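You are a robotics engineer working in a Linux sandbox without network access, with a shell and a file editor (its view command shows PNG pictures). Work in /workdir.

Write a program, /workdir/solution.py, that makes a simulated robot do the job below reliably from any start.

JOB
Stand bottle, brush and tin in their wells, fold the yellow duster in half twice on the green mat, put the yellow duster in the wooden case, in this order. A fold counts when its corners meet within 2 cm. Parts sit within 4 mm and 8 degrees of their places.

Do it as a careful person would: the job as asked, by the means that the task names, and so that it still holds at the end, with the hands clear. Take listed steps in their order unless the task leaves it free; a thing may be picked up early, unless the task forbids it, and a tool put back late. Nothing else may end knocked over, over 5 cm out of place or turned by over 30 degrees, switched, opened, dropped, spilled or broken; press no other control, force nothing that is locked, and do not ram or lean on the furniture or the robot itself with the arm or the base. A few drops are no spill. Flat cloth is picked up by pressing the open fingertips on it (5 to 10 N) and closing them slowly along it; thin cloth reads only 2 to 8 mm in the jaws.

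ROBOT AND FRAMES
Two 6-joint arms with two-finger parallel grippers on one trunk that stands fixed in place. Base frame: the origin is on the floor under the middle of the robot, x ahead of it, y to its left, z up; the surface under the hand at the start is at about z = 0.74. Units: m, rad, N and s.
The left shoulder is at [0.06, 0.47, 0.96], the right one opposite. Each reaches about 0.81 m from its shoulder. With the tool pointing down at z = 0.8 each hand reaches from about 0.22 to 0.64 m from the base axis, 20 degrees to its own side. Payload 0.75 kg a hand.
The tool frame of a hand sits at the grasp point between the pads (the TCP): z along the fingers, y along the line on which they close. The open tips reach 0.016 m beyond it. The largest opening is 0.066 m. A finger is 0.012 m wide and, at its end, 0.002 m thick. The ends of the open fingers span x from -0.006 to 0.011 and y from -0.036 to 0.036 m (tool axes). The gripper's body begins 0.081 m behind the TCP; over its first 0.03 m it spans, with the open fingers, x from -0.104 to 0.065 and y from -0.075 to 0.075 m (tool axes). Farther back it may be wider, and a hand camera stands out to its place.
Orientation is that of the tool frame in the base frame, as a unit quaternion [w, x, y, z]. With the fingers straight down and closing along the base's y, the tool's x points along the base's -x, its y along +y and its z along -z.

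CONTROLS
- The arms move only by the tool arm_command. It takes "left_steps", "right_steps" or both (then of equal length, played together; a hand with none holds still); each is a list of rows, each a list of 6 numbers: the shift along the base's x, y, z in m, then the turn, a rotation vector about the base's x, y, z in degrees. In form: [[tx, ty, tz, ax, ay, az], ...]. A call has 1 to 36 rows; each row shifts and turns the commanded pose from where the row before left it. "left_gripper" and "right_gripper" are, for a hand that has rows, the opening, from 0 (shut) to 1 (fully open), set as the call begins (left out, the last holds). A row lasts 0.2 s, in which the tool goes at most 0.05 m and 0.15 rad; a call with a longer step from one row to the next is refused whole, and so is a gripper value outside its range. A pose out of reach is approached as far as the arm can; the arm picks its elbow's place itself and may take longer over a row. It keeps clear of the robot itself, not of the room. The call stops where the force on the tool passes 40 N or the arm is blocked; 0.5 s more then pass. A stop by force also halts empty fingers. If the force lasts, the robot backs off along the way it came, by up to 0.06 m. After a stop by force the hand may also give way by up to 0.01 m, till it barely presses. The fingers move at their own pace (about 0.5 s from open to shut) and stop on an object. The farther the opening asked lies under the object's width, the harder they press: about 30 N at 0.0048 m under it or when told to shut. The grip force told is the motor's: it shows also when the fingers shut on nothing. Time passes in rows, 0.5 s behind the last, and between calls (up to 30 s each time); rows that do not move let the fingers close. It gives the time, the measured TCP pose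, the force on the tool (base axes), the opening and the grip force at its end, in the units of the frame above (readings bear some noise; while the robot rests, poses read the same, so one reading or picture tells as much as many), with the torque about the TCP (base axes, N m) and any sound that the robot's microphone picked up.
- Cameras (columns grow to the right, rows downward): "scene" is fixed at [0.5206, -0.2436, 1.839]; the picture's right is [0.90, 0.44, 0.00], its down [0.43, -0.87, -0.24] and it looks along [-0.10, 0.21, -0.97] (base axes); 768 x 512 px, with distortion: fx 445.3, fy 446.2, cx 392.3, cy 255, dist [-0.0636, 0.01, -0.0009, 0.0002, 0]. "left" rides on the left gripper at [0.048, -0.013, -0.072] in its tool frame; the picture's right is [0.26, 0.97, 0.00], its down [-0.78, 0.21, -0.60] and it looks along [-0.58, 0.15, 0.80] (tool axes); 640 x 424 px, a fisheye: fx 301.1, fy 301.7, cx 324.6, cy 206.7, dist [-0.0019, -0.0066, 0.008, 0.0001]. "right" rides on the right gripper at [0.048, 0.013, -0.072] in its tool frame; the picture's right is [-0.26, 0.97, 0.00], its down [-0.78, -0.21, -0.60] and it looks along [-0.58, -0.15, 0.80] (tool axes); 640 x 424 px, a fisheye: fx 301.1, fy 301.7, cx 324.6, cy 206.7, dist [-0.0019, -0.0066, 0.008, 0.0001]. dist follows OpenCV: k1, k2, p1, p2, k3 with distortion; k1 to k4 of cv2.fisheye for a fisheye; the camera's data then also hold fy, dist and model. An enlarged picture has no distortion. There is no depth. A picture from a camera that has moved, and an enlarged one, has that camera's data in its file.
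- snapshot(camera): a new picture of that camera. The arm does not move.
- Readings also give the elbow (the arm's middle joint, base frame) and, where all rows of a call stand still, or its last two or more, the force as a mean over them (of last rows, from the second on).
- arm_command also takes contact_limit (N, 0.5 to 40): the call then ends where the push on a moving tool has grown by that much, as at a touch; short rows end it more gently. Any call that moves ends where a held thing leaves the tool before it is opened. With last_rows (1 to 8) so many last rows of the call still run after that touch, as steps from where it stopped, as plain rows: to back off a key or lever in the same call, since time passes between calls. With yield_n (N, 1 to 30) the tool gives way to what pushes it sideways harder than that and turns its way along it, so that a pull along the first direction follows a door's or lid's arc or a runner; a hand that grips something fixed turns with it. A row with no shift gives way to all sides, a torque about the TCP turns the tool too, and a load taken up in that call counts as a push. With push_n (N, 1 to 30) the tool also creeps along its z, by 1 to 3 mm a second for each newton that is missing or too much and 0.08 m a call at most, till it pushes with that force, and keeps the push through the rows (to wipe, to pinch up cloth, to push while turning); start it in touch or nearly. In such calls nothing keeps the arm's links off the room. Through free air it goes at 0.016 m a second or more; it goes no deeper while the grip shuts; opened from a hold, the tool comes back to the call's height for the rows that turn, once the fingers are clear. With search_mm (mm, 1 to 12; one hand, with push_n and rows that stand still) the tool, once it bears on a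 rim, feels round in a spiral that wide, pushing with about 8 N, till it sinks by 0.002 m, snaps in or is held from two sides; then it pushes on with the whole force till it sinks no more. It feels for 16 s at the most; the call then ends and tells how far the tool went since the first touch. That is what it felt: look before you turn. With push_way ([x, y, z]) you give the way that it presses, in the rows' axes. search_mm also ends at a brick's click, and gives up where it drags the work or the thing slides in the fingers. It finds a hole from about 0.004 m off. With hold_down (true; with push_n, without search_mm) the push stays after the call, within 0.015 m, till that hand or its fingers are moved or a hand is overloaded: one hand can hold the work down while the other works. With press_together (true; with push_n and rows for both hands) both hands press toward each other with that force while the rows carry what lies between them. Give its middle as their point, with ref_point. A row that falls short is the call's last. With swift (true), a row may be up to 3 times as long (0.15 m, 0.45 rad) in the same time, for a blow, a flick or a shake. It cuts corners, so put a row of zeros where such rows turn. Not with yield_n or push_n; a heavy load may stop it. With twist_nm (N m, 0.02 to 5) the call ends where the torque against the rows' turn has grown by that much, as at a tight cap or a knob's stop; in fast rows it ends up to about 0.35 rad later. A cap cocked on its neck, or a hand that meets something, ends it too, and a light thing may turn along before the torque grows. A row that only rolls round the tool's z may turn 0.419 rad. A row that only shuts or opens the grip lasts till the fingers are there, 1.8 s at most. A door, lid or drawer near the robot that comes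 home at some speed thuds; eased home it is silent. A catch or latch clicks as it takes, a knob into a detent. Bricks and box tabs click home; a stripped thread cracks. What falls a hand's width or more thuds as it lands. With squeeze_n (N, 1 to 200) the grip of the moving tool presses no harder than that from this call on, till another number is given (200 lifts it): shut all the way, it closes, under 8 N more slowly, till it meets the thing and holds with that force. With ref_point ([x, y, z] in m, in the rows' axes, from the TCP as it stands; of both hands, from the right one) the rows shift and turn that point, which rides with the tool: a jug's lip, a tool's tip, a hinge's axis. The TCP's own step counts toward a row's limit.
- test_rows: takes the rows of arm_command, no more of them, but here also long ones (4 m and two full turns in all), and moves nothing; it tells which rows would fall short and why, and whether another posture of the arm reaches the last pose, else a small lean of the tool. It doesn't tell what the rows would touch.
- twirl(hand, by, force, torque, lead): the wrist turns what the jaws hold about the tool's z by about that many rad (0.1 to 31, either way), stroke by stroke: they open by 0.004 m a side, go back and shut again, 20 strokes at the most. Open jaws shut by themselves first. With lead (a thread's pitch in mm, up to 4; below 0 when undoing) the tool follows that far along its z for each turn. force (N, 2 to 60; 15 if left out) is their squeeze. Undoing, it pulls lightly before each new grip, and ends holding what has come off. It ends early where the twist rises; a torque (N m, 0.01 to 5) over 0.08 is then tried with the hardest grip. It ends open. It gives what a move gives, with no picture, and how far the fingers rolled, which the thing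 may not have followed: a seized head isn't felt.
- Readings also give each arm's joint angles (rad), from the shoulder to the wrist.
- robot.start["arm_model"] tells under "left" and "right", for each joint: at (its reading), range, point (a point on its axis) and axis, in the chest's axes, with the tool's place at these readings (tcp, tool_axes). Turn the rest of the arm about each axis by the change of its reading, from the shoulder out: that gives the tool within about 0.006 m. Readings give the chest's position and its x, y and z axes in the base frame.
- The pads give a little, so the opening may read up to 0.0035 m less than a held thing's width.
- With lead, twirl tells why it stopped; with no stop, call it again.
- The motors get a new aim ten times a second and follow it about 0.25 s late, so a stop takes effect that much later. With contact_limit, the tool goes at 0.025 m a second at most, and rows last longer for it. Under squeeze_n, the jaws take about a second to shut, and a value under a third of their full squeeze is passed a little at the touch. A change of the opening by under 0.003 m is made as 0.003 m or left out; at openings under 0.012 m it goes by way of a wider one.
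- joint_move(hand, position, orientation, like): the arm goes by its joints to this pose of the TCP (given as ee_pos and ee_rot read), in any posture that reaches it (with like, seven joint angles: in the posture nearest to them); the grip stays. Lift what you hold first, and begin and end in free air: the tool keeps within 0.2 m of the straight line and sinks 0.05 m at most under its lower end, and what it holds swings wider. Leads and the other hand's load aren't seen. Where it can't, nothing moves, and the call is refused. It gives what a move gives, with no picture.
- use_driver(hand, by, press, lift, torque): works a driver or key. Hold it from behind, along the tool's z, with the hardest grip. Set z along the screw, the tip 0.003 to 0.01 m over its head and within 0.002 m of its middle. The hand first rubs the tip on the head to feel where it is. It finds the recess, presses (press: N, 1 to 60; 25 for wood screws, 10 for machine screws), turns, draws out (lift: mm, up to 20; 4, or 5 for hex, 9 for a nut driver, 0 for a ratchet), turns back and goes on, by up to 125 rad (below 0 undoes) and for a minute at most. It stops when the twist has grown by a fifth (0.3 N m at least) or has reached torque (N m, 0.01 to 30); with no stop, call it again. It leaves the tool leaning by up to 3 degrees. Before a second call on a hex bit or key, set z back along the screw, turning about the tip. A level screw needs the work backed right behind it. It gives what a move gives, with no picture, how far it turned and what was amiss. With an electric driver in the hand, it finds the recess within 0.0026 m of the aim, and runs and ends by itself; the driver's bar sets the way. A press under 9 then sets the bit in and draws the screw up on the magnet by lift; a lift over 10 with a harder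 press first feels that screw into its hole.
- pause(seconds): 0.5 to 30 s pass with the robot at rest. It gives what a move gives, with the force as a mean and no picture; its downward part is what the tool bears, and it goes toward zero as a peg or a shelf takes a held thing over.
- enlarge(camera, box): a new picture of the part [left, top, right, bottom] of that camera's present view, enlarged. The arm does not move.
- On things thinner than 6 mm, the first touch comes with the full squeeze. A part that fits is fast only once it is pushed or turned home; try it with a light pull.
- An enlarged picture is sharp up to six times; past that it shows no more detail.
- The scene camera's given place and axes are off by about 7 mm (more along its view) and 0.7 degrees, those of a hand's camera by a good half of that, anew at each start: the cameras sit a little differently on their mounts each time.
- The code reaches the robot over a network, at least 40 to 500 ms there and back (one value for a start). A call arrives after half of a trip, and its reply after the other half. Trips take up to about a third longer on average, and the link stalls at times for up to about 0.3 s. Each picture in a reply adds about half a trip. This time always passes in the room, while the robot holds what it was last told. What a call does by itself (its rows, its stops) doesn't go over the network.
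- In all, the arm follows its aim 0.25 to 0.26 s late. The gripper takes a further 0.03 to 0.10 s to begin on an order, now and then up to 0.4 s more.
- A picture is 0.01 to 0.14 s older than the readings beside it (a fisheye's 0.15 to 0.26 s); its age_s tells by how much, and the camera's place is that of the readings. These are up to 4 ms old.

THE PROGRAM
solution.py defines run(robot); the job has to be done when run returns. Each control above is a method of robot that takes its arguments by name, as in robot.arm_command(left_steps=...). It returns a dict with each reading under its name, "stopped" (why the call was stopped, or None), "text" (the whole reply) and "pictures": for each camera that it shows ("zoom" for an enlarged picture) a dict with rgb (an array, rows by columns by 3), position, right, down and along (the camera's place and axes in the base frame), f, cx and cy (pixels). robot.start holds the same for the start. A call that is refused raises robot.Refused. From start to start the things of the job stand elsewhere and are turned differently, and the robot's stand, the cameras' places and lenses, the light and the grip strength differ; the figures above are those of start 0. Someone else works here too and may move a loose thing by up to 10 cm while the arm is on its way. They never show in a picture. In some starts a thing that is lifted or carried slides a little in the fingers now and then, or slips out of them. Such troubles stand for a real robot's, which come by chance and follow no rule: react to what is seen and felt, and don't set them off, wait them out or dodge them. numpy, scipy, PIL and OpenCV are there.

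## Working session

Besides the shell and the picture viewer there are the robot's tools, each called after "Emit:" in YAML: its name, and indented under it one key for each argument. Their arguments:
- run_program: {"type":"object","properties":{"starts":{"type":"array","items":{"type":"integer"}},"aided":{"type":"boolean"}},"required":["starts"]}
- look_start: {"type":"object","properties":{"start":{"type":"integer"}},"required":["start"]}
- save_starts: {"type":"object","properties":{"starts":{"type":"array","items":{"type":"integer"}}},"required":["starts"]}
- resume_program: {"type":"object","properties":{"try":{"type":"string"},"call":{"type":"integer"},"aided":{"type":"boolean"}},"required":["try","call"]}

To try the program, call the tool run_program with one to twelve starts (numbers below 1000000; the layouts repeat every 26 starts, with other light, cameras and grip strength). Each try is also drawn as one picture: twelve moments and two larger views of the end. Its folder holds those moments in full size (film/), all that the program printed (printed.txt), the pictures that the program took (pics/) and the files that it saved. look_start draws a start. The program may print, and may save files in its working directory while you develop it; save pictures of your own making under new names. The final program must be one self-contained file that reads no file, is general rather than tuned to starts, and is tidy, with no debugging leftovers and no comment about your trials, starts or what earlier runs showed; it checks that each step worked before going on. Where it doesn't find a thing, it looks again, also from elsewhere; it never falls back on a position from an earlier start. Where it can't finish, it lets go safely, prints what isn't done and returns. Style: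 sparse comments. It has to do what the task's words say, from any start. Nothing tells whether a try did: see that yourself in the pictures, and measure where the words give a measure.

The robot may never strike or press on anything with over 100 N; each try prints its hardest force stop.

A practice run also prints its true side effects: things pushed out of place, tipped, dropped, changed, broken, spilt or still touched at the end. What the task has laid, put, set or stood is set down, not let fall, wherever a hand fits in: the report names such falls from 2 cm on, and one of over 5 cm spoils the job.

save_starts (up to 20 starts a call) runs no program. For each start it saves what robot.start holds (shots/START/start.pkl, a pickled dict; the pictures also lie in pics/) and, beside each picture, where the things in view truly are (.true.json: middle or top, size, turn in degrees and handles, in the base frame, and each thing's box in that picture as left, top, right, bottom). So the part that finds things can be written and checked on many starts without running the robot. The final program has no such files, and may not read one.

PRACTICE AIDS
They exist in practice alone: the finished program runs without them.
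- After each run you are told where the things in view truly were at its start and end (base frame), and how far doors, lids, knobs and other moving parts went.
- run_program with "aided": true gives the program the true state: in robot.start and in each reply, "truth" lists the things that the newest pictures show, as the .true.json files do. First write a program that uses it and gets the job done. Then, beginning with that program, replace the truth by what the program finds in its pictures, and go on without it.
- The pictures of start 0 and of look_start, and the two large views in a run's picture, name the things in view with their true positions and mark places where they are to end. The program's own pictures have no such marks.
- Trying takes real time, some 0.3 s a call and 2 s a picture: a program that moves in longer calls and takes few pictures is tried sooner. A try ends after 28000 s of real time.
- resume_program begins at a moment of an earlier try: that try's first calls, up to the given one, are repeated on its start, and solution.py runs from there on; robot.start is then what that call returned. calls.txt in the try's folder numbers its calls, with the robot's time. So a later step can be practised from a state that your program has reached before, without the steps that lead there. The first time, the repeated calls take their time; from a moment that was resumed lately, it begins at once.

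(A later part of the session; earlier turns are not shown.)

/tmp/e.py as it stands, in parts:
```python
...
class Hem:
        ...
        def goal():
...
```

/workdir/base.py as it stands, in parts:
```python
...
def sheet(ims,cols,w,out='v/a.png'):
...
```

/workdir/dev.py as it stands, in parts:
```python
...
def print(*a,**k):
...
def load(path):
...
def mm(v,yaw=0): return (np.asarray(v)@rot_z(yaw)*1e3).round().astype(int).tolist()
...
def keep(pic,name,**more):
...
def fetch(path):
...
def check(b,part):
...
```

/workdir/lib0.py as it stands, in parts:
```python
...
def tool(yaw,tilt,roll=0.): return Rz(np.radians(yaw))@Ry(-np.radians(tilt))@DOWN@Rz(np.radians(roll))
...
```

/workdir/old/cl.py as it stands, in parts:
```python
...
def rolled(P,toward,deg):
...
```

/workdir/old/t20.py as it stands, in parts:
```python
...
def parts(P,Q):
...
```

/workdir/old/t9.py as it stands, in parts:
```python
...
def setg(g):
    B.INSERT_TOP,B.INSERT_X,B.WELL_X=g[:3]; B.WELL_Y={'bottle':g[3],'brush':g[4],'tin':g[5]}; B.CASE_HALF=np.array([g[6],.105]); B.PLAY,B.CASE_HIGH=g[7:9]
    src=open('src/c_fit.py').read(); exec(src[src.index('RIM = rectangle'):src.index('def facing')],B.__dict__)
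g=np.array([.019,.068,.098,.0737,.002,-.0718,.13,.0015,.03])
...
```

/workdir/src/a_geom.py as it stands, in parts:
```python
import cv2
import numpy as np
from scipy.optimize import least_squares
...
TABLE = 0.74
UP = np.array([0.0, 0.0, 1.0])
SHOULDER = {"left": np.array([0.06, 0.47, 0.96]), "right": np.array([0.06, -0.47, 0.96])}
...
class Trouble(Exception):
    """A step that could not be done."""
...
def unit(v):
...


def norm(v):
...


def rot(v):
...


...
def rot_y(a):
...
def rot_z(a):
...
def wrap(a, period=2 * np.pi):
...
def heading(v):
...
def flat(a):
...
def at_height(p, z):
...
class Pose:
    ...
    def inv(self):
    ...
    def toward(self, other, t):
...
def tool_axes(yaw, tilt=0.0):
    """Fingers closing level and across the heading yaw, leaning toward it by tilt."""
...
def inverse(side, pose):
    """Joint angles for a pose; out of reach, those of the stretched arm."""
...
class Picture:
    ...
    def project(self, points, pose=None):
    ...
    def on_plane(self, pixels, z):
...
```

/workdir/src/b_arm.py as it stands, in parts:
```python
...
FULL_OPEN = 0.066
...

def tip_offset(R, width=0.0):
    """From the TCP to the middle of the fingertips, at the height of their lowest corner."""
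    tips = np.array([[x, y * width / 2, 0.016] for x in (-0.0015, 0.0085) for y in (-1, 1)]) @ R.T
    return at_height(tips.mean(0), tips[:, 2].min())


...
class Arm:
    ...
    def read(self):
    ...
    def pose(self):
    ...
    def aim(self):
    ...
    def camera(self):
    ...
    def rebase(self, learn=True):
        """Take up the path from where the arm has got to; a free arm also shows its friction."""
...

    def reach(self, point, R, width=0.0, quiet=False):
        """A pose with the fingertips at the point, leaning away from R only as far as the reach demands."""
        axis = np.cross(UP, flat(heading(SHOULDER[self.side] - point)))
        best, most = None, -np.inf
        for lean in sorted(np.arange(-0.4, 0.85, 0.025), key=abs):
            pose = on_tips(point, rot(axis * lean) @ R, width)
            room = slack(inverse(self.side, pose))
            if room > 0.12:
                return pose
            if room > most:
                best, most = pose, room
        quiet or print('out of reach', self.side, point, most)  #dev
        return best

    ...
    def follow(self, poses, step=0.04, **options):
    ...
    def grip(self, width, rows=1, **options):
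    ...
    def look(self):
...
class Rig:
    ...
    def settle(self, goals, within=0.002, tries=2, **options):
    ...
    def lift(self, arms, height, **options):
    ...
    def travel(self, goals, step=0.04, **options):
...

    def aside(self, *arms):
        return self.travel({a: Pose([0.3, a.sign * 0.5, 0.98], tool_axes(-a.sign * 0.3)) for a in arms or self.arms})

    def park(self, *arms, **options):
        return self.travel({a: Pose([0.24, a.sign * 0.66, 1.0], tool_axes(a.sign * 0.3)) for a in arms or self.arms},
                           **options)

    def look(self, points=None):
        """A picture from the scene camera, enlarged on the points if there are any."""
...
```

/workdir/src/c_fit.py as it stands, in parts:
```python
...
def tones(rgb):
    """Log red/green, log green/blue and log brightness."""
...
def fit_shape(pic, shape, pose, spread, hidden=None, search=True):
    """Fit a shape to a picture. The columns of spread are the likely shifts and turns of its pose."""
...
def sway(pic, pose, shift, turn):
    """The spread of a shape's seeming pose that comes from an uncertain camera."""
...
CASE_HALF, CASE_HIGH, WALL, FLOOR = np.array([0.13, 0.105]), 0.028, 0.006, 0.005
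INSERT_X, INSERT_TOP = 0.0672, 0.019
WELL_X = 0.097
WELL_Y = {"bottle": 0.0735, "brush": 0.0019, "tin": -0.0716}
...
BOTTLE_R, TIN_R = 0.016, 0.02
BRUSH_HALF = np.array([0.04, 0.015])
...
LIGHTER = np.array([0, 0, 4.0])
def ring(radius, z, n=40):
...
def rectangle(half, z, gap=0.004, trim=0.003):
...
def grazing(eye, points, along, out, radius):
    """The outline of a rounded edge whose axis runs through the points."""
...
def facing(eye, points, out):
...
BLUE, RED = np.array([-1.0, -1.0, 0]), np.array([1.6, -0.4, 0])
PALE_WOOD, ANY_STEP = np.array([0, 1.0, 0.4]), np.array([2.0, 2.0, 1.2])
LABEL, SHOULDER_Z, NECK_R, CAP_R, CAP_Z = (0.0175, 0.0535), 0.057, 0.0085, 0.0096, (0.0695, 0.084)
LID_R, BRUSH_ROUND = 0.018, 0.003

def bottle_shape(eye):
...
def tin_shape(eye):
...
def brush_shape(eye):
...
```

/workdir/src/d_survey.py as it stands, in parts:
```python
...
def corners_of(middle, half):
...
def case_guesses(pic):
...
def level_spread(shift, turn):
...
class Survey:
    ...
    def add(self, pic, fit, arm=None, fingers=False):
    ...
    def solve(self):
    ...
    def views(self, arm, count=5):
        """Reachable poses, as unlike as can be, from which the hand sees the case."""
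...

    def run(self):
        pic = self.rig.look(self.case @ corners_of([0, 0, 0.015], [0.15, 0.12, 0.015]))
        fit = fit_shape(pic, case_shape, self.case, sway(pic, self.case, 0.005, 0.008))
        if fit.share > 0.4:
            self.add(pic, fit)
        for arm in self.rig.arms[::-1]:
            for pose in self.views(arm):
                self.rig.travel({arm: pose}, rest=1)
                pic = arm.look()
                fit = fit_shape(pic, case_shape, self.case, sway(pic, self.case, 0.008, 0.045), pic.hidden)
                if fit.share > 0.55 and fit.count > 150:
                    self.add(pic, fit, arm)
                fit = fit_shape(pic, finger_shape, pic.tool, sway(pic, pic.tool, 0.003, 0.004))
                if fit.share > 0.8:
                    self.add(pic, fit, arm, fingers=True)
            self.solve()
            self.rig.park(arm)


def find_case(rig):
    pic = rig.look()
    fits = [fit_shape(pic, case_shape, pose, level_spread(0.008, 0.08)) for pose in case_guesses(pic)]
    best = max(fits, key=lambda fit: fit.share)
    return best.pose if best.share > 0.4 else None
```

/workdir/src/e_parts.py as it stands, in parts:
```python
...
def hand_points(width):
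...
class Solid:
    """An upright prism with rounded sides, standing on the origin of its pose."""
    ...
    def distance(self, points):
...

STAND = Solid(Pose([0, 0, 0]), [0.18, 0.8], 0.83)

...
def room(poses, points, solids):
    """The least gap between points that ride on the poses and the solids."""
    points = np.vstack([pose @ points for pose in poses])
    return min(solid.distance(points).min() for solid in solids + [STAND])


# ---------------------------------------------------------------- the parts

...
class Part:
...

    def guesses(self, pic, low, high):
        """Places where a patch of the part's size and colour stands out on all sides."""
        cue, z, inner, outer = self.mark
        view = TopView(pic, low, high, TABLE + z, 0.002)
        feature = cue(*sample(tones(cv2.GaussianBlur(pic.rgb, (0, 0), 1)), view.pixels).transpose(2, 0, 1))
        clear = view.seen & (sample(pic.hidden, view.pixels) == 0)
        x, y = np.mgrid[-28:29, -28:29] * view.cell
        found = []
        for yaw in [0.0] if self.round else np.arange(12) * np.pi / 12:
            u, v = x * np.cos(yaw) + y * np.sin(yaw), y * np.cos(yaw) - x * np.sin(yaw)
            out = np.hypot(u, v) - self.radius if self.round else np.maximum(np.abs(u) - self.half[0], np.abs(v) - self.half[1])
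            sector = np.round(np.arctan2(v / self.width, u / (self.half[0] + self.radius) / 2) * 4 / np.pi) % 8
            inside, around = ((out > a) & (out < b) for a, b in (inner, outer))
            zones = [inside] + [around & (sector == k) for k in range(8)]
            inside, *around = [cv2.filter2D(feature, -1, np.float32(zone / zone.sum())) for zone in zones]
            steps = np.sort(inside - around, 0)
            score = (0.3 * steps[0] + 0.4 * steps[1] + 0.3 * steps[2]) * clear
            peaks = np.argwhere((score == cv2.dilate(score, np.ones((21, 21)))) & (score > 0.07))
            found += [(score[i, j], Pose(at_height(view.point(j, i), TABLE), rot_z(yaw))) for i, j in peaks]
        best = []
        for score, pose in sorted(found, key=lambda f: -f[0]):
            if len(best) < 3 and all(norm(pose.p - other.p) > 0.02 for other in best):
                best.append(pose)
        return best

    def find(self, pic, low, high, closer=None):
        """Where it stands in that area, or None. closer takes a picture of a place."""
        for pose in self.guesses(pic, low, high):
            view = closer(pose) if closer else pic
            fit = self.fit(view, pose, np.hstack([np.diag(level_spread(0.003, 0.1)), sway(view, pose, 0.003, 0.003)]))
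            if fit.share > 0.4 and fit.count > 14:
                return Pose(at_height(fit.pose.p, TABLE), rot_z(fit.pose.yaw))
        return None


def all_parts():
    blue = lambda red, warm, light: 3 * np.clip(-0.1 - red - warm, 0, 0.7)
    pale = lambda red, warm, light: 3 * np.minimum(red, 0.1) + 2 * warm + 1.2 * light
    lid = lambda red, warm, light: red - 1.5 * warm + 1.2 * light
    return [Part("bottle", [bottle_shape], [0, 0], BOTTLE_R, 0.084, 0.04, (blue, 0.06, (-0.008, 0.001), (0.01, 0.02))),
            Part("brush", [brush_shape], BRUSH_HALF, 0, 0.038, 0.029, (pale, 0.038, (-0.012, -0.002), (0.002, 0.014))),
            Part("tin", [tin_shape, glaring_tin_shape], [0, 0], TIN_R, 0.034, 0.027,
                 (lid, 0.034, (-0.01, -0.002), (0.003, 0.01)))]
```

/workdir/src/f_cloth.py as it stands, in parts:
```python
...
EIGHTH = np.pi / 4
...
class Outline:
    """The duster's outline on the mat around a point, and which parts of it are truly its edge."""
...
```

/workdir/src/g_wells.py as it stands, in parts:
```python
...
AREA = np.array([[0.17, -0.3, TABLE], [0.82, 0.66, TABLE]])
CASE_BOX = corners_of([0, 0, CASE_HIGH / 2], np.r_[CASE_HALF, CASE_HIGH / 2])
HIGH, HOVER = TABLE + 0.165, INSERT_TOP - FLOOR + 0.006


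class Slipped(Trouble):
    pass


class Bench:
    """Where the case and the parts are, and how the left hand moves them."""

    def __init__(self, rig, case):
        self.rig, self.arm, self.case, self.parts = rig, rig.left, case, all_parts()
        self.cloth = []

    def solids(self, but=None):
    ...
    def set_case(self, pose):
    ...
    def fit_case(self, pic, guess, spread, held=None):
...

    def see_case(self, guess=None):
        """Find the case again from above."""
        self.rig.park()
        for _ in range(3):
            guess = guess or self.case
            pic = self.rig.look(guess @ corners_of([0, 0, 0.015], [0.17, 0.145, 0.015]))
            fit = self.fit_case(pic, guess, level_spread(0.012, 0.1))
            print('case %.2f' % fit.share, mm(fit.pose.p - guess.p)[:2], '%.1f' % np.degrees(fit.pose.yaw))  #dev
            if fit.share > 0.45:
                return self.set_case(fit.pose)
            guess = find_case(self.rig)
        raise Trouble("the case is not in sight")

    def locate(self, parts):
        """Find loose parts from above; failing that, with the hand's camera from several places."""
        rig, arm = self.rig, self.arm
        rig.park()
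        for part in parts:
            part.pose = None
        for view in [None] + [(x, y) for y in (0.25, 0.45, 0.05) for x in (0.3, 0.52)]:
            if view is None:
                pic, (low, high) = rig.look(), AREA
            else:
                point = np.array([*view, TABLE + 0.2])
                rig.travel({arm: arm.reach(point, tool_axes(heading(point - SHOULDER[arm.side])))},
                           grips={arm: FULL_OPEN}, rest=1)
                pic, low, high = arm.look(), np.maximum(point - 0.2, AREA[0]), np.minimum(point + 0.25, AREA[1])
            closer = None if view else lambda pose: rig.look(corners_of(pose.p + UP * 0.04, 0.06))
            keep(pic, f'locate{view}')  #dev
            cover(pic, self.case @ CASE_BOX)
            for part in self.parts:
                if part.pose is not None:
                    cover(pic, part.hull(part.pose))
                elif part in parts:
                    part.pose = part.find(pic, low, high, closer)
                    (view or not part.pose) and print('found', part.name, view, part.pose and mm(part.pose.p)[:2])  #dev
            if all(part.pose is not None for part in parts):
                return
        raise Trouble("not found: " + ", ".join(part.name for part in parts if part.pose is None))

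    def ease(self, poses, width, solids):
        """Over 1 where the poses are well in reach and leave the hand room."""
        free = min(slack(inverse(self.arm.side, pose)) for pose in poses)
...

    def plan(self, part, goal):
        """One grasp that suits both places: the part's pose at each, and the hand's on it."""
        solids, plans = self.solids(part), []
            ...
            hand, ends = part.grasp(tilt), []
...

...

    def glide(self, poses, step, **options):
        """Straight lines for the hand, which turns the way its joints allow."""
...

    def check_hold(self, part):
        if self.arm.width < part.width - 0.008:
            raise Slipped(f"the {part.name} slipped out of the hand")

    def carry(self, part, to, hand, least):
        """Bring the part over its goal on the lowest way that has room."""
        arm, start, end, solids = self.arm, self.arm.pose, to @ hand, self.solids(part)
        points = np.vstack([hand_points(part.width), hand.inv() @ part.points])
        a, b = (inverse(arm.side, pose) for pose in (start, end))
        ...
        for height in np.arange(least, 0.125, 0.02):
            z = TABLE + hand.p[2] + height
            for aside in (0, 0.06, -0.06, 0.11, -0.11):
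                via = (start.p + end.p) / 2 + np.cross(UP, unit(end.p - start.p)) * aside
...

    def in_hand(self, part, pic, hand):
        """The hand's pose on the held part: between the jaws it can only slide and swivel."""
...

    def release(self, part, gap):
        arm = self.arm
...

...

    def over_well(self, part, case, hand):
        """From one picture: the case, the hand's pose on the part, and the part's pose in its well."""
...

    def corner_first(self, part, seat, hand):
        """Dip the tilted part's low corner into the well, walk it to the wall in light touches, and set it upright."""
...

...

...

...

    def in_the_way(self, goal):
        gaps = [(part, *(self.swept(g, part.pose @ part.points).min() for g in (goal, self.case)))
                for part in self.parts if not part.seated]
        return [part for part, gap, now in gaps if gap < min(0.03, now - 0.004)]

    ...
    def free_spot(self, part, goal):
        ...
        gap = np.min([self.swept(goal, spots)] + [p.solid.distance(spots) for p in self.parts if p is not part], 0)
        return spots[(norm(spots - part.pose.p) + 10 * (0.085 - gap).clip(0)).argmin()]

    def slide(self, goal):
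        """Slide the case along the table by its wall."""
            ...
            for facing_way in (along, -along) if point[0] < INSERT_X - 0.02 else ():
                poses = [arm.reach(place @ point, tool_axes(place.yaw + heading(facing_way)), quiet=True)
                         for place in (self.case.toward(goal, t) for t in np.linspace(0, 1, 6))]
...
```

View /workdir/v/a.png

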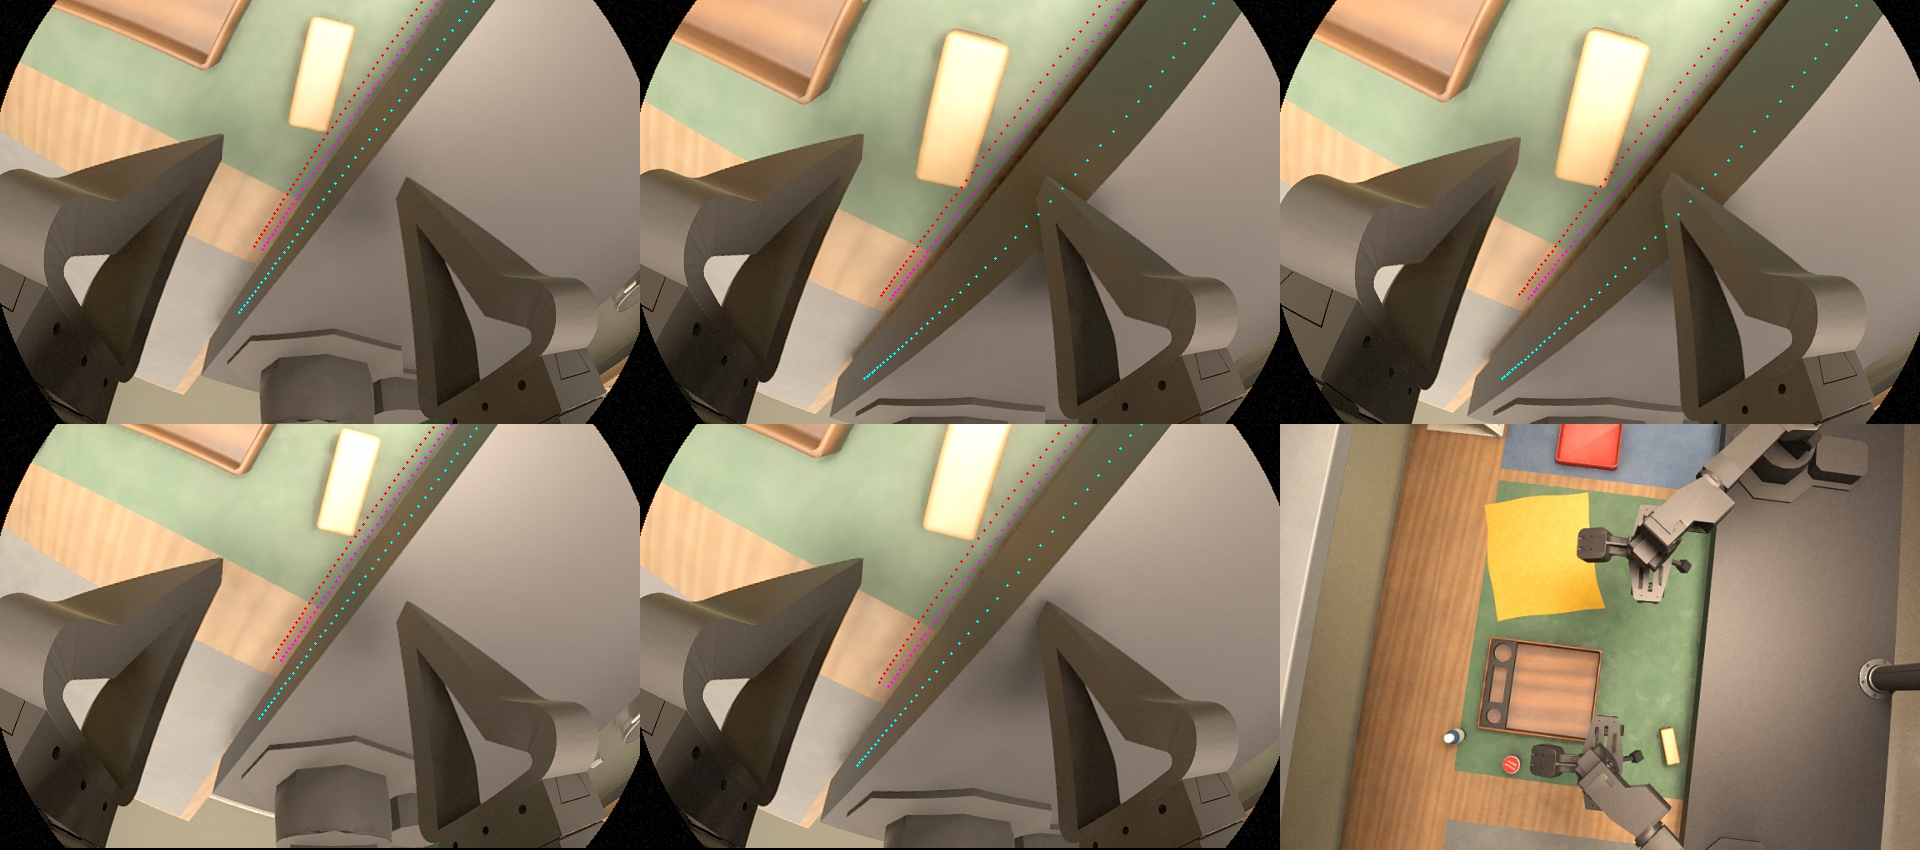

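```bash
cd /workdir && python3 - <<'E'
exec(open('base.py').read())
fs=sorted(glob.glob('runs/048_start5/brush*_see.pkl'))[:5]
px=[[(508,0),(372,162),(262,282),(203,372)],[(1273-640,37),(1200-640,110),(1122-640,193),(1040-640,255)],None,[(490,0),(400,528-424),(290,665-424)],[(1190-640,0),(1100-640,545-424),(1000-640,645-424)]]
for f,q in zip(fs,px):
    if q is None: continue
    p,d=fetch(f); print(p.pose.p,[p.on_plane(np.array(q,float),z)[:,0].round(3).tolist() for z in (.81,.83,.85)])
print(pickle.load(open('cache/5.pkl','rb'))['case'][0])
E
```

```text
[0.236  0.1605 0.9808] [[0.156, 0.162, 0.173, 0.162], [0.166, 0.17, 0.18, 0.171], [0.175, 0.179, 0.188, 0.179]]
[0.2391 0.1552 0.9161] [[0.126, 0.137, 0.139, 0.148], [0.148, 0.156, 0.158, 0.165], [0.169, 0.175, 0.177, 0.182]]
[0.2388 0.1849 1.0016] [[0.168, 0.174, 0.18], [0.175, 0.181, 0.186], [0.183, 0.188, 0.192]]
[0.2232 0.1884 0.9328] [[0.153, 0.149, 0.153], [0.164, 0.161, 0.165], [0.176, 0.173, 0.176]]
[0.5231 0.1092 0.74  ]
```

```bash
cd /workdir && ls runs/*/nocorner.pkl; python3 - <<'E'
exec(open('base.py').read())
ims=[]
for f in sorted(glob.glob('runs/*/nocorner.pkl'))[-3:]:
    p,d=fetch(f); near=at_height(p.tool.p,TABLE); o=Outline(p,near,.12)
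    im=o.view.rgb.copy(); ij=((o.points[:,:2]-o.view.low)/.001).round().astype(int)
    im[ij[:,0],ij[:,1]]=np.where(o.sure[:,None],[0,0,255],[255,0,0]); ims+=[p.rgb,im]
    t=tones(cv2.GaussianBlur(p.rgb,(0,0),1))
sheet(ims,6,320)
E
```

```text
runs/057_start8/nocorner.pkl
runs/077_start25/nocorner.pkl
runs/078_start24/nocorner.pkl
```

View /workdir/v/a.png

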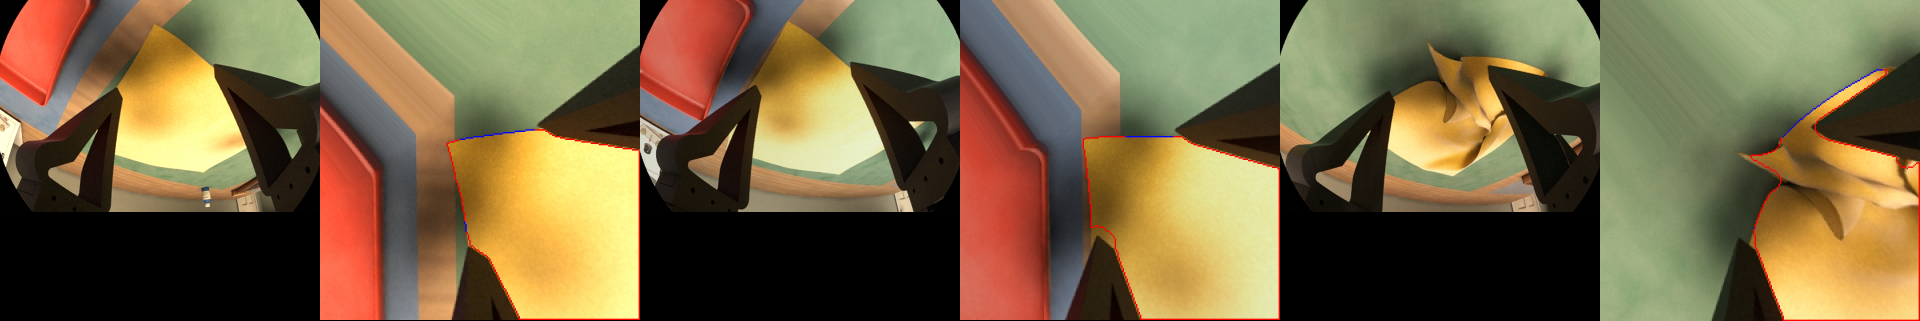

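```bash
cd /workdir && mkdir -p old/123 && cp src/*.py old/123/ && python3 - <<'E'
import re
def sub(path,a,b,n=1):
    s=open(path).read(); assert s.count(a)>=1,(path,a); open(path,'w').write(s.replace(a,b) if n==0 else s.replace(a,b,n))
def between(path,a,b,new):
    s=open(path).read(); i=s.index(a); j=len(s) if b is None else s.index(b,i); open(path,'w').write(s[:i]+new+s[j:])

# ---- arms
f='src/b_arm.py'
sub(f,"width=0.0, quiet=False):","width=0.0):")
sub(f,"        quiet or print('out of reach', self.side, point, most)  #dev\n","")
between(f,"    def aside(self","    def park(self","")
s=open(f).read()+'''
    def lookouts(self, arm):
        """Pictures of the table: from above, then with a hand's camera from several places."""
        self.park()
        yield self.look()
        for x, y in [(0.32, 0.25), (0.52, 0.25), (0.52, 0.45), (0.32, 0.45), (0.32, 0.05), (0.52, 0.05)]:
            point = np.array([x, y * arm.sign, TABLE + 0.2])
            self.travel({arm: arm.reach(point, tool_axes(heading(point - SHOULDER[arm.side])))},
                        grips={arm: FULL_OPEN}, rest=1)
            yield arm.look()
'''
open(f,'w').write(s)

# ---- shapes
f='src/c_fit.py'
s=open(f).read()+'''

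def flanks(edges, eye, radius, low, high, step):
    """The straight outlines of a cylinder about the z axis."""
    axis = UP * np.arange(low + 0.001, high, 0.0015)[:, None]
    for sign in (-1, 1):
        outline, n = grazing(eye, axis, UP, sign * np.cross(UP, eye), radius)
        edges.add(outline, UP, -n, step, either=ANY_STEP)
    return edges


def fallen_bottle_shape(eye):
    edges = bottle_shape(eye)
    for radius, low, high, step in [(BOTTLE_R, 0.002, LABEL[0], BLUE), (BOTTLE_R, *LABEL, LIGHTER / 4),
                                    (CAP_R, *CAP_Z, LIGHTER / 4)]:
        flanks(edges, eye, radius, low, high, step)
    return edges


def fallen_tin_shape(eye):
    edges = flanks(tin_shape(eye), eye, TIN_R, 0, 0.034, 0)
    for z, inward in ((0, UP), (0.034, -UP)):
        points, along, out = ring(TIN_R, z, 72)
        edges.add(points, along, inward, 0, (facing(eye, points, out) > 0) == (inward @ (eye - UP * z) > 0), ANY_STEP)
    return edges


def fallen_brush_shape(eye):
    edges = brush_shape(eye)
    points, along, out = rectangle(BRUSH_HALF - 0.001, PAD, 0.001, 0.005)
    edges.add(points, along, UP, LIGHTER / 2 - RED, facing(eye, points, out) > 0.3)
    return edges
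'''
s=s.replace("LID_R, BRUSH_ROUND = 0.018, 0.003","LID_R, BRUSH_ROUND, PAD = 0.018, 0.003, 0.01")
open(f,'w').write(s)

# ---- survey
f='src/d_survey.py'
between(f,"        for arm in self.rig.arms[::-1]:",None,'''        for arm in self.rig.arms[::-1]:
            seen = 0
            for count in (5, 8):
                seen += sum(self.sight(arm, pose) for pose in self.views(arm, count))
                self.solve()
                if seen >= 3:
                    break
            print('survey', seen)  #dev
            self.rig.park(arm)
        return self.case


def find_case(rig):
    for pic in rig.lookouts(rig.left):
        fits = [fit_shape(pic, case_shape, pose, level_spread(0.008, 0.08), pic.hidden) for pose in case_guesses(pic)]
        best = max(fits, key=lambda fit: fit.share * (fit.count > 40))
        if best.share > 0.4:
            return best.pose
    raise Trouble("the case is not in sight")
''')
sub(f,"    def run(self):",'''    def sight(self, arm, pose):
        self.rig.travel({arm: pose}, rest=1)
        pic = arm.look()
        fit = fit_shape(pic, finger_shape, pic.tool, sway(pic, pic.tool, 0.003, 0.004))
        if fit.share > 0.8:
            self.add(pic, fit, arm, fingers=True)
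        fit = fit_shape(pic, case_shape, self.case, sway(pic, self.case, 0.008, 0.045), pic.hidden)
        if fit.share > 0.55 and fit.count > 150:
            self.add(pic, fit, arm)
            return True
        return False

    def run(self):''')

# ---- parts
f='src/e_parts.py'
sub(f,"STAND = Solid(Pose([0, 0, 0]), [0.18, 0.8], 0.83)","FURNITURE = [Solid(Pose(), [0.18, 0.8], 0.86), Solid(Pose(), [2, 2], TABLE - 0.006)]")
sub(f,"solids + [STAND])","solids + FURNITURE)")
between(f,"# ---------------------------------------------------------------- the parts","    def guesses(",'''def rolled(pose, angle):
    return Pose(pose.p, rot(np.cross(UP, pose.R[:, 1]) * angle) @ pose.R)


# ---------------------------------------------------------------- the parts

YAWS = np.arange(24) * np.pi / 12
ON_SIDE, ON_END = rot([np.pi / 2, 0, 0]), rot_y(np.pi / 2)


def cover(pic, points):
    """Mark what lies behind a convex thing as hidden."""
    if ((points - pic.pose.p) @ pic.pose.R[:, 2]).max() > 0:
        cv2.fillConvexPoly(pic.hidden, cv2.convexHull(np.clip(pic.project(points), -3e3, 3e3).astype(np.int32)), 255)


def fallen(pose):
    return pose.lean > 0.6


class Part:
    """A thing that goes into a well. Its pose is that of its foot; a long one lies along its x."""

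    def __init__(self, name, shapes, fallen_shape, half, radius, height, hold, mark):
        self.name, self.shapes, self.fallen_shape = name, shapes, fallen_shape
        self.half, self.radius, self.height, self.hold, self.mark = np.array(half), radius, height, hold, mark
        self.width, self.round, self.middle = 2 * (half[1] + radius), radius > 0, UP * min(hold, height / 2)
        self.pose, self.seated = None, False
        self.well = Pose([WELL_X, WELL_Y[name], FLOOR], rot_z(np.pi / 2))
        rims = [ring(radius, z, 12) if self.round else rectangle(self.half, z, 0.015, 0) for z in (0, height / 2, height)]
        self.points = np.vstack([rim[0] for rim in rims])

    @property
    def solid(self):
        return Solid(self.pose, self.half, self.height, self.radius)

    def hull(self, pose):
        return pose @ (self.points + unit(self.points * [1, 1, 0]) * 0.002)

    def span(self, hand):
        return self.width if self.round else np.ptp(self.points @ hand.R[:, 1])

    def resting(self, R, spot):
        """Its pose with these axes and its middle over the spot."""
        return Pose(spot - R @ self.middle * [1, 1, 0] - UP * (self.points @ R.T)[:, 2].min(), R)

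    def alike(self, pose):
        """The poses in which it looks the same as in this one."""
        return [pose @ Pose(R=rot_z(a)) for a in (YAWS if self.round else YAWS[::12])]

    def like(self, pose, other):
        """The pose, among those that look the same, that is turned most like the other."""
        turn = wrap((pose.inv() @ other).yaw)
        return pose @ Pose(R=rot_z(turn if self.round else turn - wrap(turn, np.pi)))

    def grasps(self):
        """The hand's poses on it as it is now, in its own frame, each with its tilt."""
        if not fallen(self.pose):
            return [(tilt, Pose(UP * self.hold - axes @ [0.003, 0, 0.004], axes))
                    for tilt in np.radians([0, 8, 16, 24, 32, 40, -8, -16]) for axes in [tool_axes(0, tilt)]]
        level = [axis for axis in self.pose.R.T[1:2 if self.round else 3] if abs(axis[2]) < 0.7]
        return [(tilt / 3, self.pose.inv() @ Pose(self.pose @ self.middle - axes @ [0.003, 0, 0.008], axes))
                for axis in level for side in (-1, 1) for tilt in np.radians(np.arange(-50, 60, 10))
                for axes in [tool_axes(heading(axis) + side * np.pi / 2, tilt)]]

    def fit(self, pic, pose, spread):
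        shapes = [self.fallen_shape] if fallen(pose) else self.shapes
        fits = [fit_shape(pic, shape, pose, spread, pic.hidden) for shape in shapes]
        return next((fit for fit in fits if fit.share > 0.6), max(fits, key=lambda fit: fit.share))

    def spot(self, pic, near, shift, turn, doubt=0.006):
        """The fit of its shape near a pose, and the pose found, resting in the same way."""
        fit = self.fit(pic, near, np.hstack([np.diag(level_spread(shift, turn)), sway(pic, near, 0.003, doubt)]))
        R = near.R if self.round and not fallen(near) else rot_z(heading(fit.pose.R @ near.R[0])) @ near.R
        return fit, Pose(fit.pose @ (UP * self.hold) - R @ UP * self.hold, R)

''')
between(f,"    def find(self, pic","def all_parts",'''    def find(self, pic, low, high, closer, floor, upset):
        """Where it is in that area, or None. closer takes a picture of a place, and floor tells the height there."""
        found = []
        for guess in self.guesses(pic, low, high):
            view = closer(guess.p)
            tries = [(Pose(at_height(guess.p, floor(guess.p)), guess.R), 0.003, 0.1)]
            if upset:
                spot = pic.on_plane(pic.project(guess.p + UP * self.mark[1]), TABLE + self.width)
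                tries += [(self.resting(rot_z(yaw) @ R, at_height(spot, floor(spot))), 0.012, 0.2) for yaw in YAWS[::2]
                          for R in ([ON_END] if self.round else [ON_SIDE, ON_SIDE @ ON_SIDE, ON_END])]
            for near, shift, turn in tries:
                fit, pose = self.spot(view, near, shift, turn, 0.003)
                if fit.share > 0.4 and fit.count > 14:
                    found.append((fit.share - 1 / np.sqrt(fit.count), Pose(at_height(pose.p, near.p[2]), pose.R)))
            upset and (keep(view, f'upset{self.name}{len(found)}', guess=guess.p), print('upset', mm(guess.p)[:2], [('%.2f' % s, round(np.degrees(p.lean))) for s, p in sorted(found, key=lambda f: -f[0])[:4]]))  #dev
            if found and (not upset or max(score for score, _ in found) > 0.6):
                break
        return max(found, key=lambda option: option[0])[1] if found else None


''')
between(f,'    return [Part("bottle"',None,'''    return [Part("bottle", [bottle_shape], fallen_bottle_shape, [0, 0], BOTTLE_R, 0.084, 0.04,
                 (blue, 0.06, (-0.008, 0.001), (0.01, 0.02))),
            Part("brush", [brush_shape], fallen_brush_shape, BRUSH_HALF, 0, 0.038, 0.029,
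                 (pale, 0.038, (-0.012, -0.002), (0.002, 0.014))),
            Part("tin", [tin_shape, glaring_tin_shape], fallen_tin_shape, [0, 0], TIN_R, 0.034, 0.027,
                 (lid, 0.034, (-0.01, -0.002), (0.003, 0.01)))]
''')

# ---- wells
f='src/g_wells.py'
sub(f,'''HIGH, HOVER =''','''INSERT_BOX = corners_of([WELL_X, 0, INSERT_TOP], [CASE_HALF[0] - WELL_X, CASE_HALF[1], 0])
HIGH, HOVER =''')
sub(f,'''class Slipped(Trouble):
    pass
''','''class Slipped(Trouble):
    """A part has left the fingers."""


Plan = namedtuple("Plan", "ease place roll goal hand")
''')
sub('src/a_geom.py',"import cv2\n","from collections import namedtuple\n\nimport cv2\n")
sub(f,"        self.cloth = []\n","        self.cloth, self.opening = [], 0.0\n        self.n = 0  #dev\n")
between(f,"    def see_case(self","    def ease(",'''    def see_case(self, guess=None):
        """Find the case again: from above, or with the hand's camera."""
        rig, arm, guess = self.rig, self.arm, guess or self.case
        for attempt in range(4):
            if attempt % 2:
                rig.travel({arm: arm.reach(guess @ [0.03, 0, 0.17], tool_axes(guess.yaw))}, grips={arm: FULL_OPEN}, rest=1)
                pic = arm.look()
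            else:
                guess = find_case(rig) if attempt else guess
                rig.park()
                pic = rig.look(guess @ corners_of([0, 0, 0.015], [0.17, 0.145, 0.015]))
            fit = self.fit_case(pic, guess, np.hstack([np.diag(level_spread(0.012, 0.1)),
                                                       sway(pic, guess, 0.002, 0.004) * (attempt % 2)]))
            print('case', attempt, '%.2f' % fit.share, fit.count, mm(fit.pose.p - guess.p)[:2], '%.1f' % np.degrees(fit.pose.yaw))  #dev
            if fit.share > 0.45 and fit.count > 80:
                return self.set_case(fit.pose)
        raise Trouble("the case is not in sight")

    def floor(self, point):
        return TABLE + FLOOR * (Solid(self.case, CASE_HALF, 1).distance(point) <= 0)

    def locate(self, parts, upset=False):
        """Find loose parts. Those that may be upset are sought lying, too, and inside the case."""
        rig = self.rig
        for part in parts:
            part.pose = None
        for i, pic in enumerate(rig.lookouts(self.arm)):
            low, high = (np.maximum(pic.tool.p - 0.2, AREA[0]), np.minimum(pic.tool.p + 0.25, AREA[1])) if i else AREA
            closer = lambda point: pic if i else rig.look(corners_of(point + UP * 0.04, 0.08 if upset else 0.06))
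            keep(pic, f'locate{i}')  #dev
            cover(pic, self.case @ (INSERT_BOX if upset else CASE_BOX))
            for part in sorted(self.parts, key=lambda part: part.pose is None):
                if part.pose is None:
                    part.pose = part.find(pic, low, high, closer, self.floor, upset)
                    (i or upset or not part.pose) and print('found', part.name, i, part.pose and mm(part.pose.p)[:2])  #dev
                if part.pose is not None:
                    cover(pic, part.hull(part.pose))
            if all(part.pose is not None for part in parts):
                return
        missing = [part for part in parts if part.pose is None]
        if upset:
            raise Trouble("not found: " + ", ".join(part.name for part in missing))
        self.locate(missing, True)

''')
between(f,"    def plan(self","    def glide(",'''    def plan(self, part, goals):
        """One grasp that suits both the part's place and one of the goals."""
        solids, plans = self.solids(part), []
        places = [part.pose] if fallen(part.pose) else part.alike(part.pose)
        rolls = [0] if len(places) > 2 else [0, -0.18, 0.18, -0.36, 0.36]

        def worth(pose, way, width):
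            ease = self.ease([pose + way * d for d in (0, 0.02, 0.05)], width, solids)
            return ease - 0.08 * abs(inverse(self.arm.side, pose)[5])

        for tilt, hand in part.grasps():
            width = part.span(hand)
            start = max(((worth(pose, -pose.R[:, 2], width + 0.02) - 2 * abs(roll), place, roll) for place in places
                         for roll in rolls for pose in [rolled(place @ hand, roll)]), key=lambda option: option[0])
            end = max(((worth(goal @ hand, UP, width + 0.002), goal) for goal in goals), key=lambda option: option[0])
            low, high = sorted([start[0], end[0]])
            plans.append((low + 0.3 * high - 0.8 * abs(tilt), Plan(low, *start[1:], end[1], hand)))
        return max(plans, key=lambda plan: plan[0])[1]

    def sight(self, part, near, shift):
        """The resting part as the hand's camera sees it, or None."""
        pic = self.arm.look()
        fit, pose = part.spot(pic, near, shift, 8 * shift)
        self.n += 1; keep(pic, f'{part.name}{self.n:02d}_see', near=(near.p, near.R))  #dev
        (fit.share < .5 or norm(fit.pose.p - near.p) > .007) and print('see %.2f' % fit.share, mm(fit.pose.p - near.p, near.yaw))  #dev
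        return pose if fit.share > 0.42 and fit.count >= 20 else None

    def take(self, part, plan):
        """Pick the part up. Returns the hand's pose on it, or None."""
        rig, arm, (_, place, roll, _, hand) = self.rig, self.arm, plan
        width = part.span(hand)
        grasp = lambda: rolled(place @ hand, roll)
        back, opening = -grasp().R[:, 2], min(width + (0.018 if roll else 0.024), FULL_OPEN)
        clear = np.max((place @ part.points - grasp().p) @ back) + 0.021
        above = back * min(0.15, (HIGH - grasp().p[2]) / back[2])
        print(part.name, '%.1f/%.0f' % (plan.ease, np.degrees(np.arccos(back[2]))), roll or '', 'fallen' * int(fallen(place)))  #dev
        rig.travel({arm: Pose(at_height(grasp().p + above, HIGH), grasp().R)}, grips={arm: FULL_OPEN}, rest=1)
        seen = self.sight(part, place, 0.007)
        if seen is not None and norm(seen.p - place.p) < 0.025:
            place = Pose(at_height(seen.p, place.p[2]), seen.R)
            arm.follow([grasp() + back * (clear + 0.01)], 0.025, rest=1)
            seen = self.sight(part, place, 0.003)
        if seen is not None and norm(seen.p - place.p) < 0.015:
            place = seen
            arm.follow([grasp() + back * clear, grasp()], 0.012, grips={arm: opening}, rest=1)
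            place = self.sight(part, place, 0.001) or place
            rig.settle({arm: grasp()}, 0.003, 1)
            arm.grip(0, 5)
            print('shut %.1f' % (arm.width * 1e3), mm(arm.pose.p - grasp().p, place.yaw))  #dev
            if -0.005 < arm.width - width < 0.002:
                self.opening, shift = arm.width, place.inv() @ arm.pose.p - hand.p
                return hand + (shift - hand.R[:, 1] * (shift @ hand.R[:, 1]))
            arm.grip(opening, 3)
            arm.q = arm.joints
            arm.follow([arm.aim + back * clear], 0.015, free=False)
        self.rise()
        return None

''')
sub(f,"        if self.arm.width < part.width - 0.008:","        if self.arm.width < self.opening - 0.005:")
sub(f,"hand_points(part.width), hand.inv()","hand_points(self.opening), hand.inv()")
sub(f,"            z = TABLE + hand.p[2] + height\n","            z = max(start.p[2], end.p[2]) + height\n")
between(f,"    def release(self","    def over_well(",'''    def release(self, part, hand, gap):
        arm = self.arm
        arm.grip(part.span(hand) + gap, 4)
        arm.q = arm.joints
        arm.follow([arm.aim + UP * 0.004, arm.aim + UP * 0.025], 0.008, free=False)
        beyond = max(0.01, -(hand.inv() @ part.points)[:, 2].min() + 0.006)
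        arm.follow([arm.aim - arm.aim.R[:, 2] * beyond], 0.02, grips={arm: FULL_OPEN}, rest=1)

    def rise(self):
        self.arm.follow([Pose(at_height(self.arm.aim.p, max(HIGH, self.arm.aim.p[2])), self.arm.aim.R)])

    def put_down(self, part, to, hand):
        arm = self.arm
        self.carry(part, to, hand, 0.02)
        part.pose = to
        hand = self.in_hand(part, arm.look(), hand)
        arm.follow([to @ hand + UP * 0.01, to @ hand - UP * 0.001], 0.008, holding=True, rest=1)
        self.check_hold(part)
        self.release(part, hand, 0.012)
        self.rise()

''')
between(f,"    def corner_first(","    def in_the_way(",'''    def corner_first(self, part, seat, hand, way):
        """Dip the tilted part's low corner into the well, walk it to the wall in light touches, and set it upright."""
        arm = self.arm

        def held(tilt, shift, depth):
            R = rot(np.cross(UP, way) * tilt) @ seat.R
            height = INSERT_TOP - FLOOR - depth - (part.points @ R.T)[:, 2].min()
            return Pose(seat.p + way * shift + UP * height, R) @ hand

        depth = -0.004
        self.depth = []  #dev
        arm.rebase()
        for shift in np.linspace(-0.005, 0.01, 7):
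            deeper = np.clip(depth + 0.007, 0.008, 0.016)
            arm.follow([held(0.22, shift, depth - 0.0015), held(0.22, shift, deeper)], 0.004, free=False, holding=True)
            self.check_hold(part)
            gain = deeper + arm.aim.p[2] - arm.pose.p[2] - depth
            depth, arm.q = depth + gain, arm.joints
            self.depth.append(round(depth * 1e3))  #dev
            if shift > 0.004 and (depth > 0.011 or depth > 0.008 and gain < 0.0005):
                break
        arm.follow([held(0.22, shift - 0.001, depth - 0.001), held(0.08, shift - 0.002, depth - 0.001),
                    held(0, shift - 0.004, depth), held(0, shift - 0.005, max(depth + 0.003, 0.014))],
                   0.003, free=False, holding=True, rest=1)

    def straight_in(self, part, seat, hand):
        """Set a part that has caught on the rim over the well, and push it down."""
        arm, height = self.arm, (seat.inv() @ part.pose).p[2]
        arm.q = arm.joints
        arm.follow([arm.aim + UP * 0.003, seat @ hand + UP * (height + 0.003), seat @ hand - UP * 0.001],
                   0.003, free=False, holding=True, rest=1)

    def insert(self, part, to, hand):
        """Stand the held part in its well; failing that, set it down beside the case for a new grasp."""
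        arm = self.arm
        self.carry(part, to, hand, 0.035)
        case, hand, seat = self.over_well(part, self.case, hand)
        for way in (5, 3, 5):
            for _ in range(3):
                self.glide([seat @ hand + UP * HOVER], 0.01, holding=True, rest=1)
                case, hand, seat = self.over_well(part, case, hand)
                if norm(seat.p + UP * HOVER - part.pose.p) < 0.005:
                    break
            t0 = mm(seat.p - part.pose.p),  #dev
            self.corner_first(part, seat, hand, flat(case.yaw + way * EIGHTH))
            for last in (False, False, True):
                case, hand, seat = self.over_well(part, case, hand)
                miss = seat.inv() @ part.pose
                print(*t0, self.depth, '>', mm(miss.p), '%.0f/%.0f' % (np.degrees(miss.lean), np.degrees(miss.yaw)), self.info, check(self, part)); t0, self.depth = (), ''  #dev
                if miss.p[2] < 0.0045 and miss.lean < 0.09:
                    self.release(part, hand, 0.005)
                    return self.check_well(part, case, 0.0)
                if not last:
                    self.straight_in(part, seat, hand)
            self.rig.lift([arm], 0.03, holding=True)
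        goals = [Pose(self.free_spot(part, self.case), rot_z(yaw)) for yaw in YAWS]
        ease = lambda goal: self.ease([goal @ hand], part.width + 0.012, self.solids(part))
        self.put_down(part, max(goals, key=ease), hand)
        self.see_case()

    def check_well(self, part, case, height):
        """See whether the part, let go of at about that height, sits in its well or on the rim."""
        pic = self.arm.look()
        self.rise()
        case = self.fit_case(pic, case, sway(pic, case, 0.003, 0.006)).pose
        seat = part.like(case @ part.well, part.pose)
        fit = part.fit(pic, seat + UP * height, [0.002, 0.002, 0.006, 0.06, 0.06, 0.03])
        miss = seat.inv() @ fit.pose
        self.n += 1; keep(pic, f'{part.name}{self.n:02d}_well'); print('well %.2f' % fit.share, mm(miss.p), '%.0f' % np.degrees(miss.lean), check(self, part))  #dev
        if fit.share > 0.55 and norm(miss.p[:2]) < 0.012:
            part.seated = miss.p[2] < 0.008 and miss.lean < 0.17
            part.pose = Pose(self.case @ part.well.p + miss.p @ seat.R.T, seat.R)
        else:
            part.seated, part.pose = height == 0, None
        self.set_case(self.case)

    def recover(self, part):
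        """Find a part that has slipped."""
        arm = self.arm
        arm.grip(part.width + 0.008, 2)
        well = self.case @ part.well.p
        over_well = norm((arm.tip - well)[:2]) < 0.03
        arm.q = arm.joints
        arm.follow([Pose(at_height(arm.aim.p, max(arm.aim.p[2], well[2] + part.height + 0.045)), arm.aim.R)], 0.012, free=False)
        arm.grip(FULL_OPEN, 4)
        if over_well:
            self.check_well(part, self.case, 0.007)
        else:
            self.rise()
            part.pose = None

    def choose(self, part, parking):
        """The next move of a part, and whether it ends in the well."""
        direct = None if parking or fallen(part.pose) else self.plan(part, part.alike(self.case @ part.well))
        if direct and direct.ease > 0:
            return direct, True
        spot, plans = self.free_spot(part, parking or self.case), []
        for R in [np.eye(3), ON_END, ON_END.T, part.pose.R] if fallen(part.pose) else [np.eye(3)]:
            plans.append(self.plan(part, [part.resting(rot_z(yaw) @ R, spot) for yaw in YAWS]))
            if plans[-1].ease > 0:
                break
        plan = max(plans, key=lambda plan: plan.ease)
        if direct and (direct.ease > plan.ease - 0.2 or norm(spot - part.pose.p) < 0.02):
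            return direct, True
        return plan, False

    def handle(self, part, parking=None):
        """Stand the part in its well, or, where the case is to be parked, out of its way."""
        for _ in range(12):
            if part.seated or parking and part not in self.in_the_way(parking):
                return
            plan, to_well = self.choose(part, parking)
            hand = self.take(part, plan)
            try:
                if hand is None:
                    part.pose = None
                else:
                    (self.insert if to_well else self.put_down)(part, plan.goal, hand)
            except Slipped:
                print('SLIPPED', check(self, part))  #dev
                self.recover(part)
            if part.pose is None:
                self.see_case()
                self.locate([part], upset=True)
        raise Trouble(f"the {part.name} could not be set in place")

    def swept(self, goal, points):
        return np.min([Solid(self.case.toward(goal, t), CASE_HALF, 1).distance(points) for t in np.linspace(0, 1, 12)], 0)

''')
sub(f,"return [part for part, gap, now in gaps if gap < min(0.03, now - 0.004)]","return [part for part, gap, now in gaps if gap < min(0.03, now - 0.004) or now < 0 or fallen(part.pose)]")
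sub(f,"        return spots[(norm(spots - part.pose.p) + 10 * (0.085 - gap).clip(0)).argmin()]",
"""        strain = (np.abs(norm((spots - SHOULDER[self.arm.side])[:, :2]) - 0.41) - 0.11).clip(0)
        return spots[(norm(spots - part.pose.p) + 10 * (0.085 - gap).clip(0) + 2 * strain).argmin()]""")
sub(f,", quiet=True)",")")
s=open(f).read()+'''
    def bring(self, goal, within, tries=3):
        """Slide the case to the goal, first clearing its way."""
        for _ in range(tries):
            gap = self.case.gap(goal)
            if norm(gap[:3]) + 0.12 * abs(gap[5]) < within:
                return
            for part in self.in_the_way(goal):
                self.handle(part, goal)
            self.slide(goal)
        if norm(self.case.p - goal.p) > 0.035:
            raise Trouble("the case could not be slid along")
'''
open(f,'w').write(s)
E
grep -n "aside\|STAND\|turns()\|\.grasp(" src/*.py | cut -c1-150
```

```text
src/f_cloth.py:130:        self.rig.aside()
src/f_cloth.py:214:        for ahead, aside in [(0.028, 0), (0.022, -0.015), (0.022, 0.015), (0.045, 0)]:
src/f_cloth.py:215:            self.carry_hem([(middle + rot_z(yaw) @ [ahead, aside, 0.05], yaw)], 0.015, back=0.3, rest=1)
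src/f_cloth.py:222:                k = true_corners(rig); self.k0 = k; print('below', ahead, aside, round(np.degrees(yaw)), mm(middle - self.HEM, yaw)
src/g_wells.py:174:            for aside in (0, 0.06, -0.06, 0.11, -0.11):
src/g_wells.py:175:                via = (start.p + end.p) / 2 + np.cross(UP, unit(end.p - start.p)) * aside
src/g_wells.py:177:                if slack(inverse(arm.side, way[1])) > 0.02 or not aside:
src/g_wells.py:179:                    ways.append((min(gap, 0.013) - 0.05 * height - 0.005 * abs(aside), way))
```

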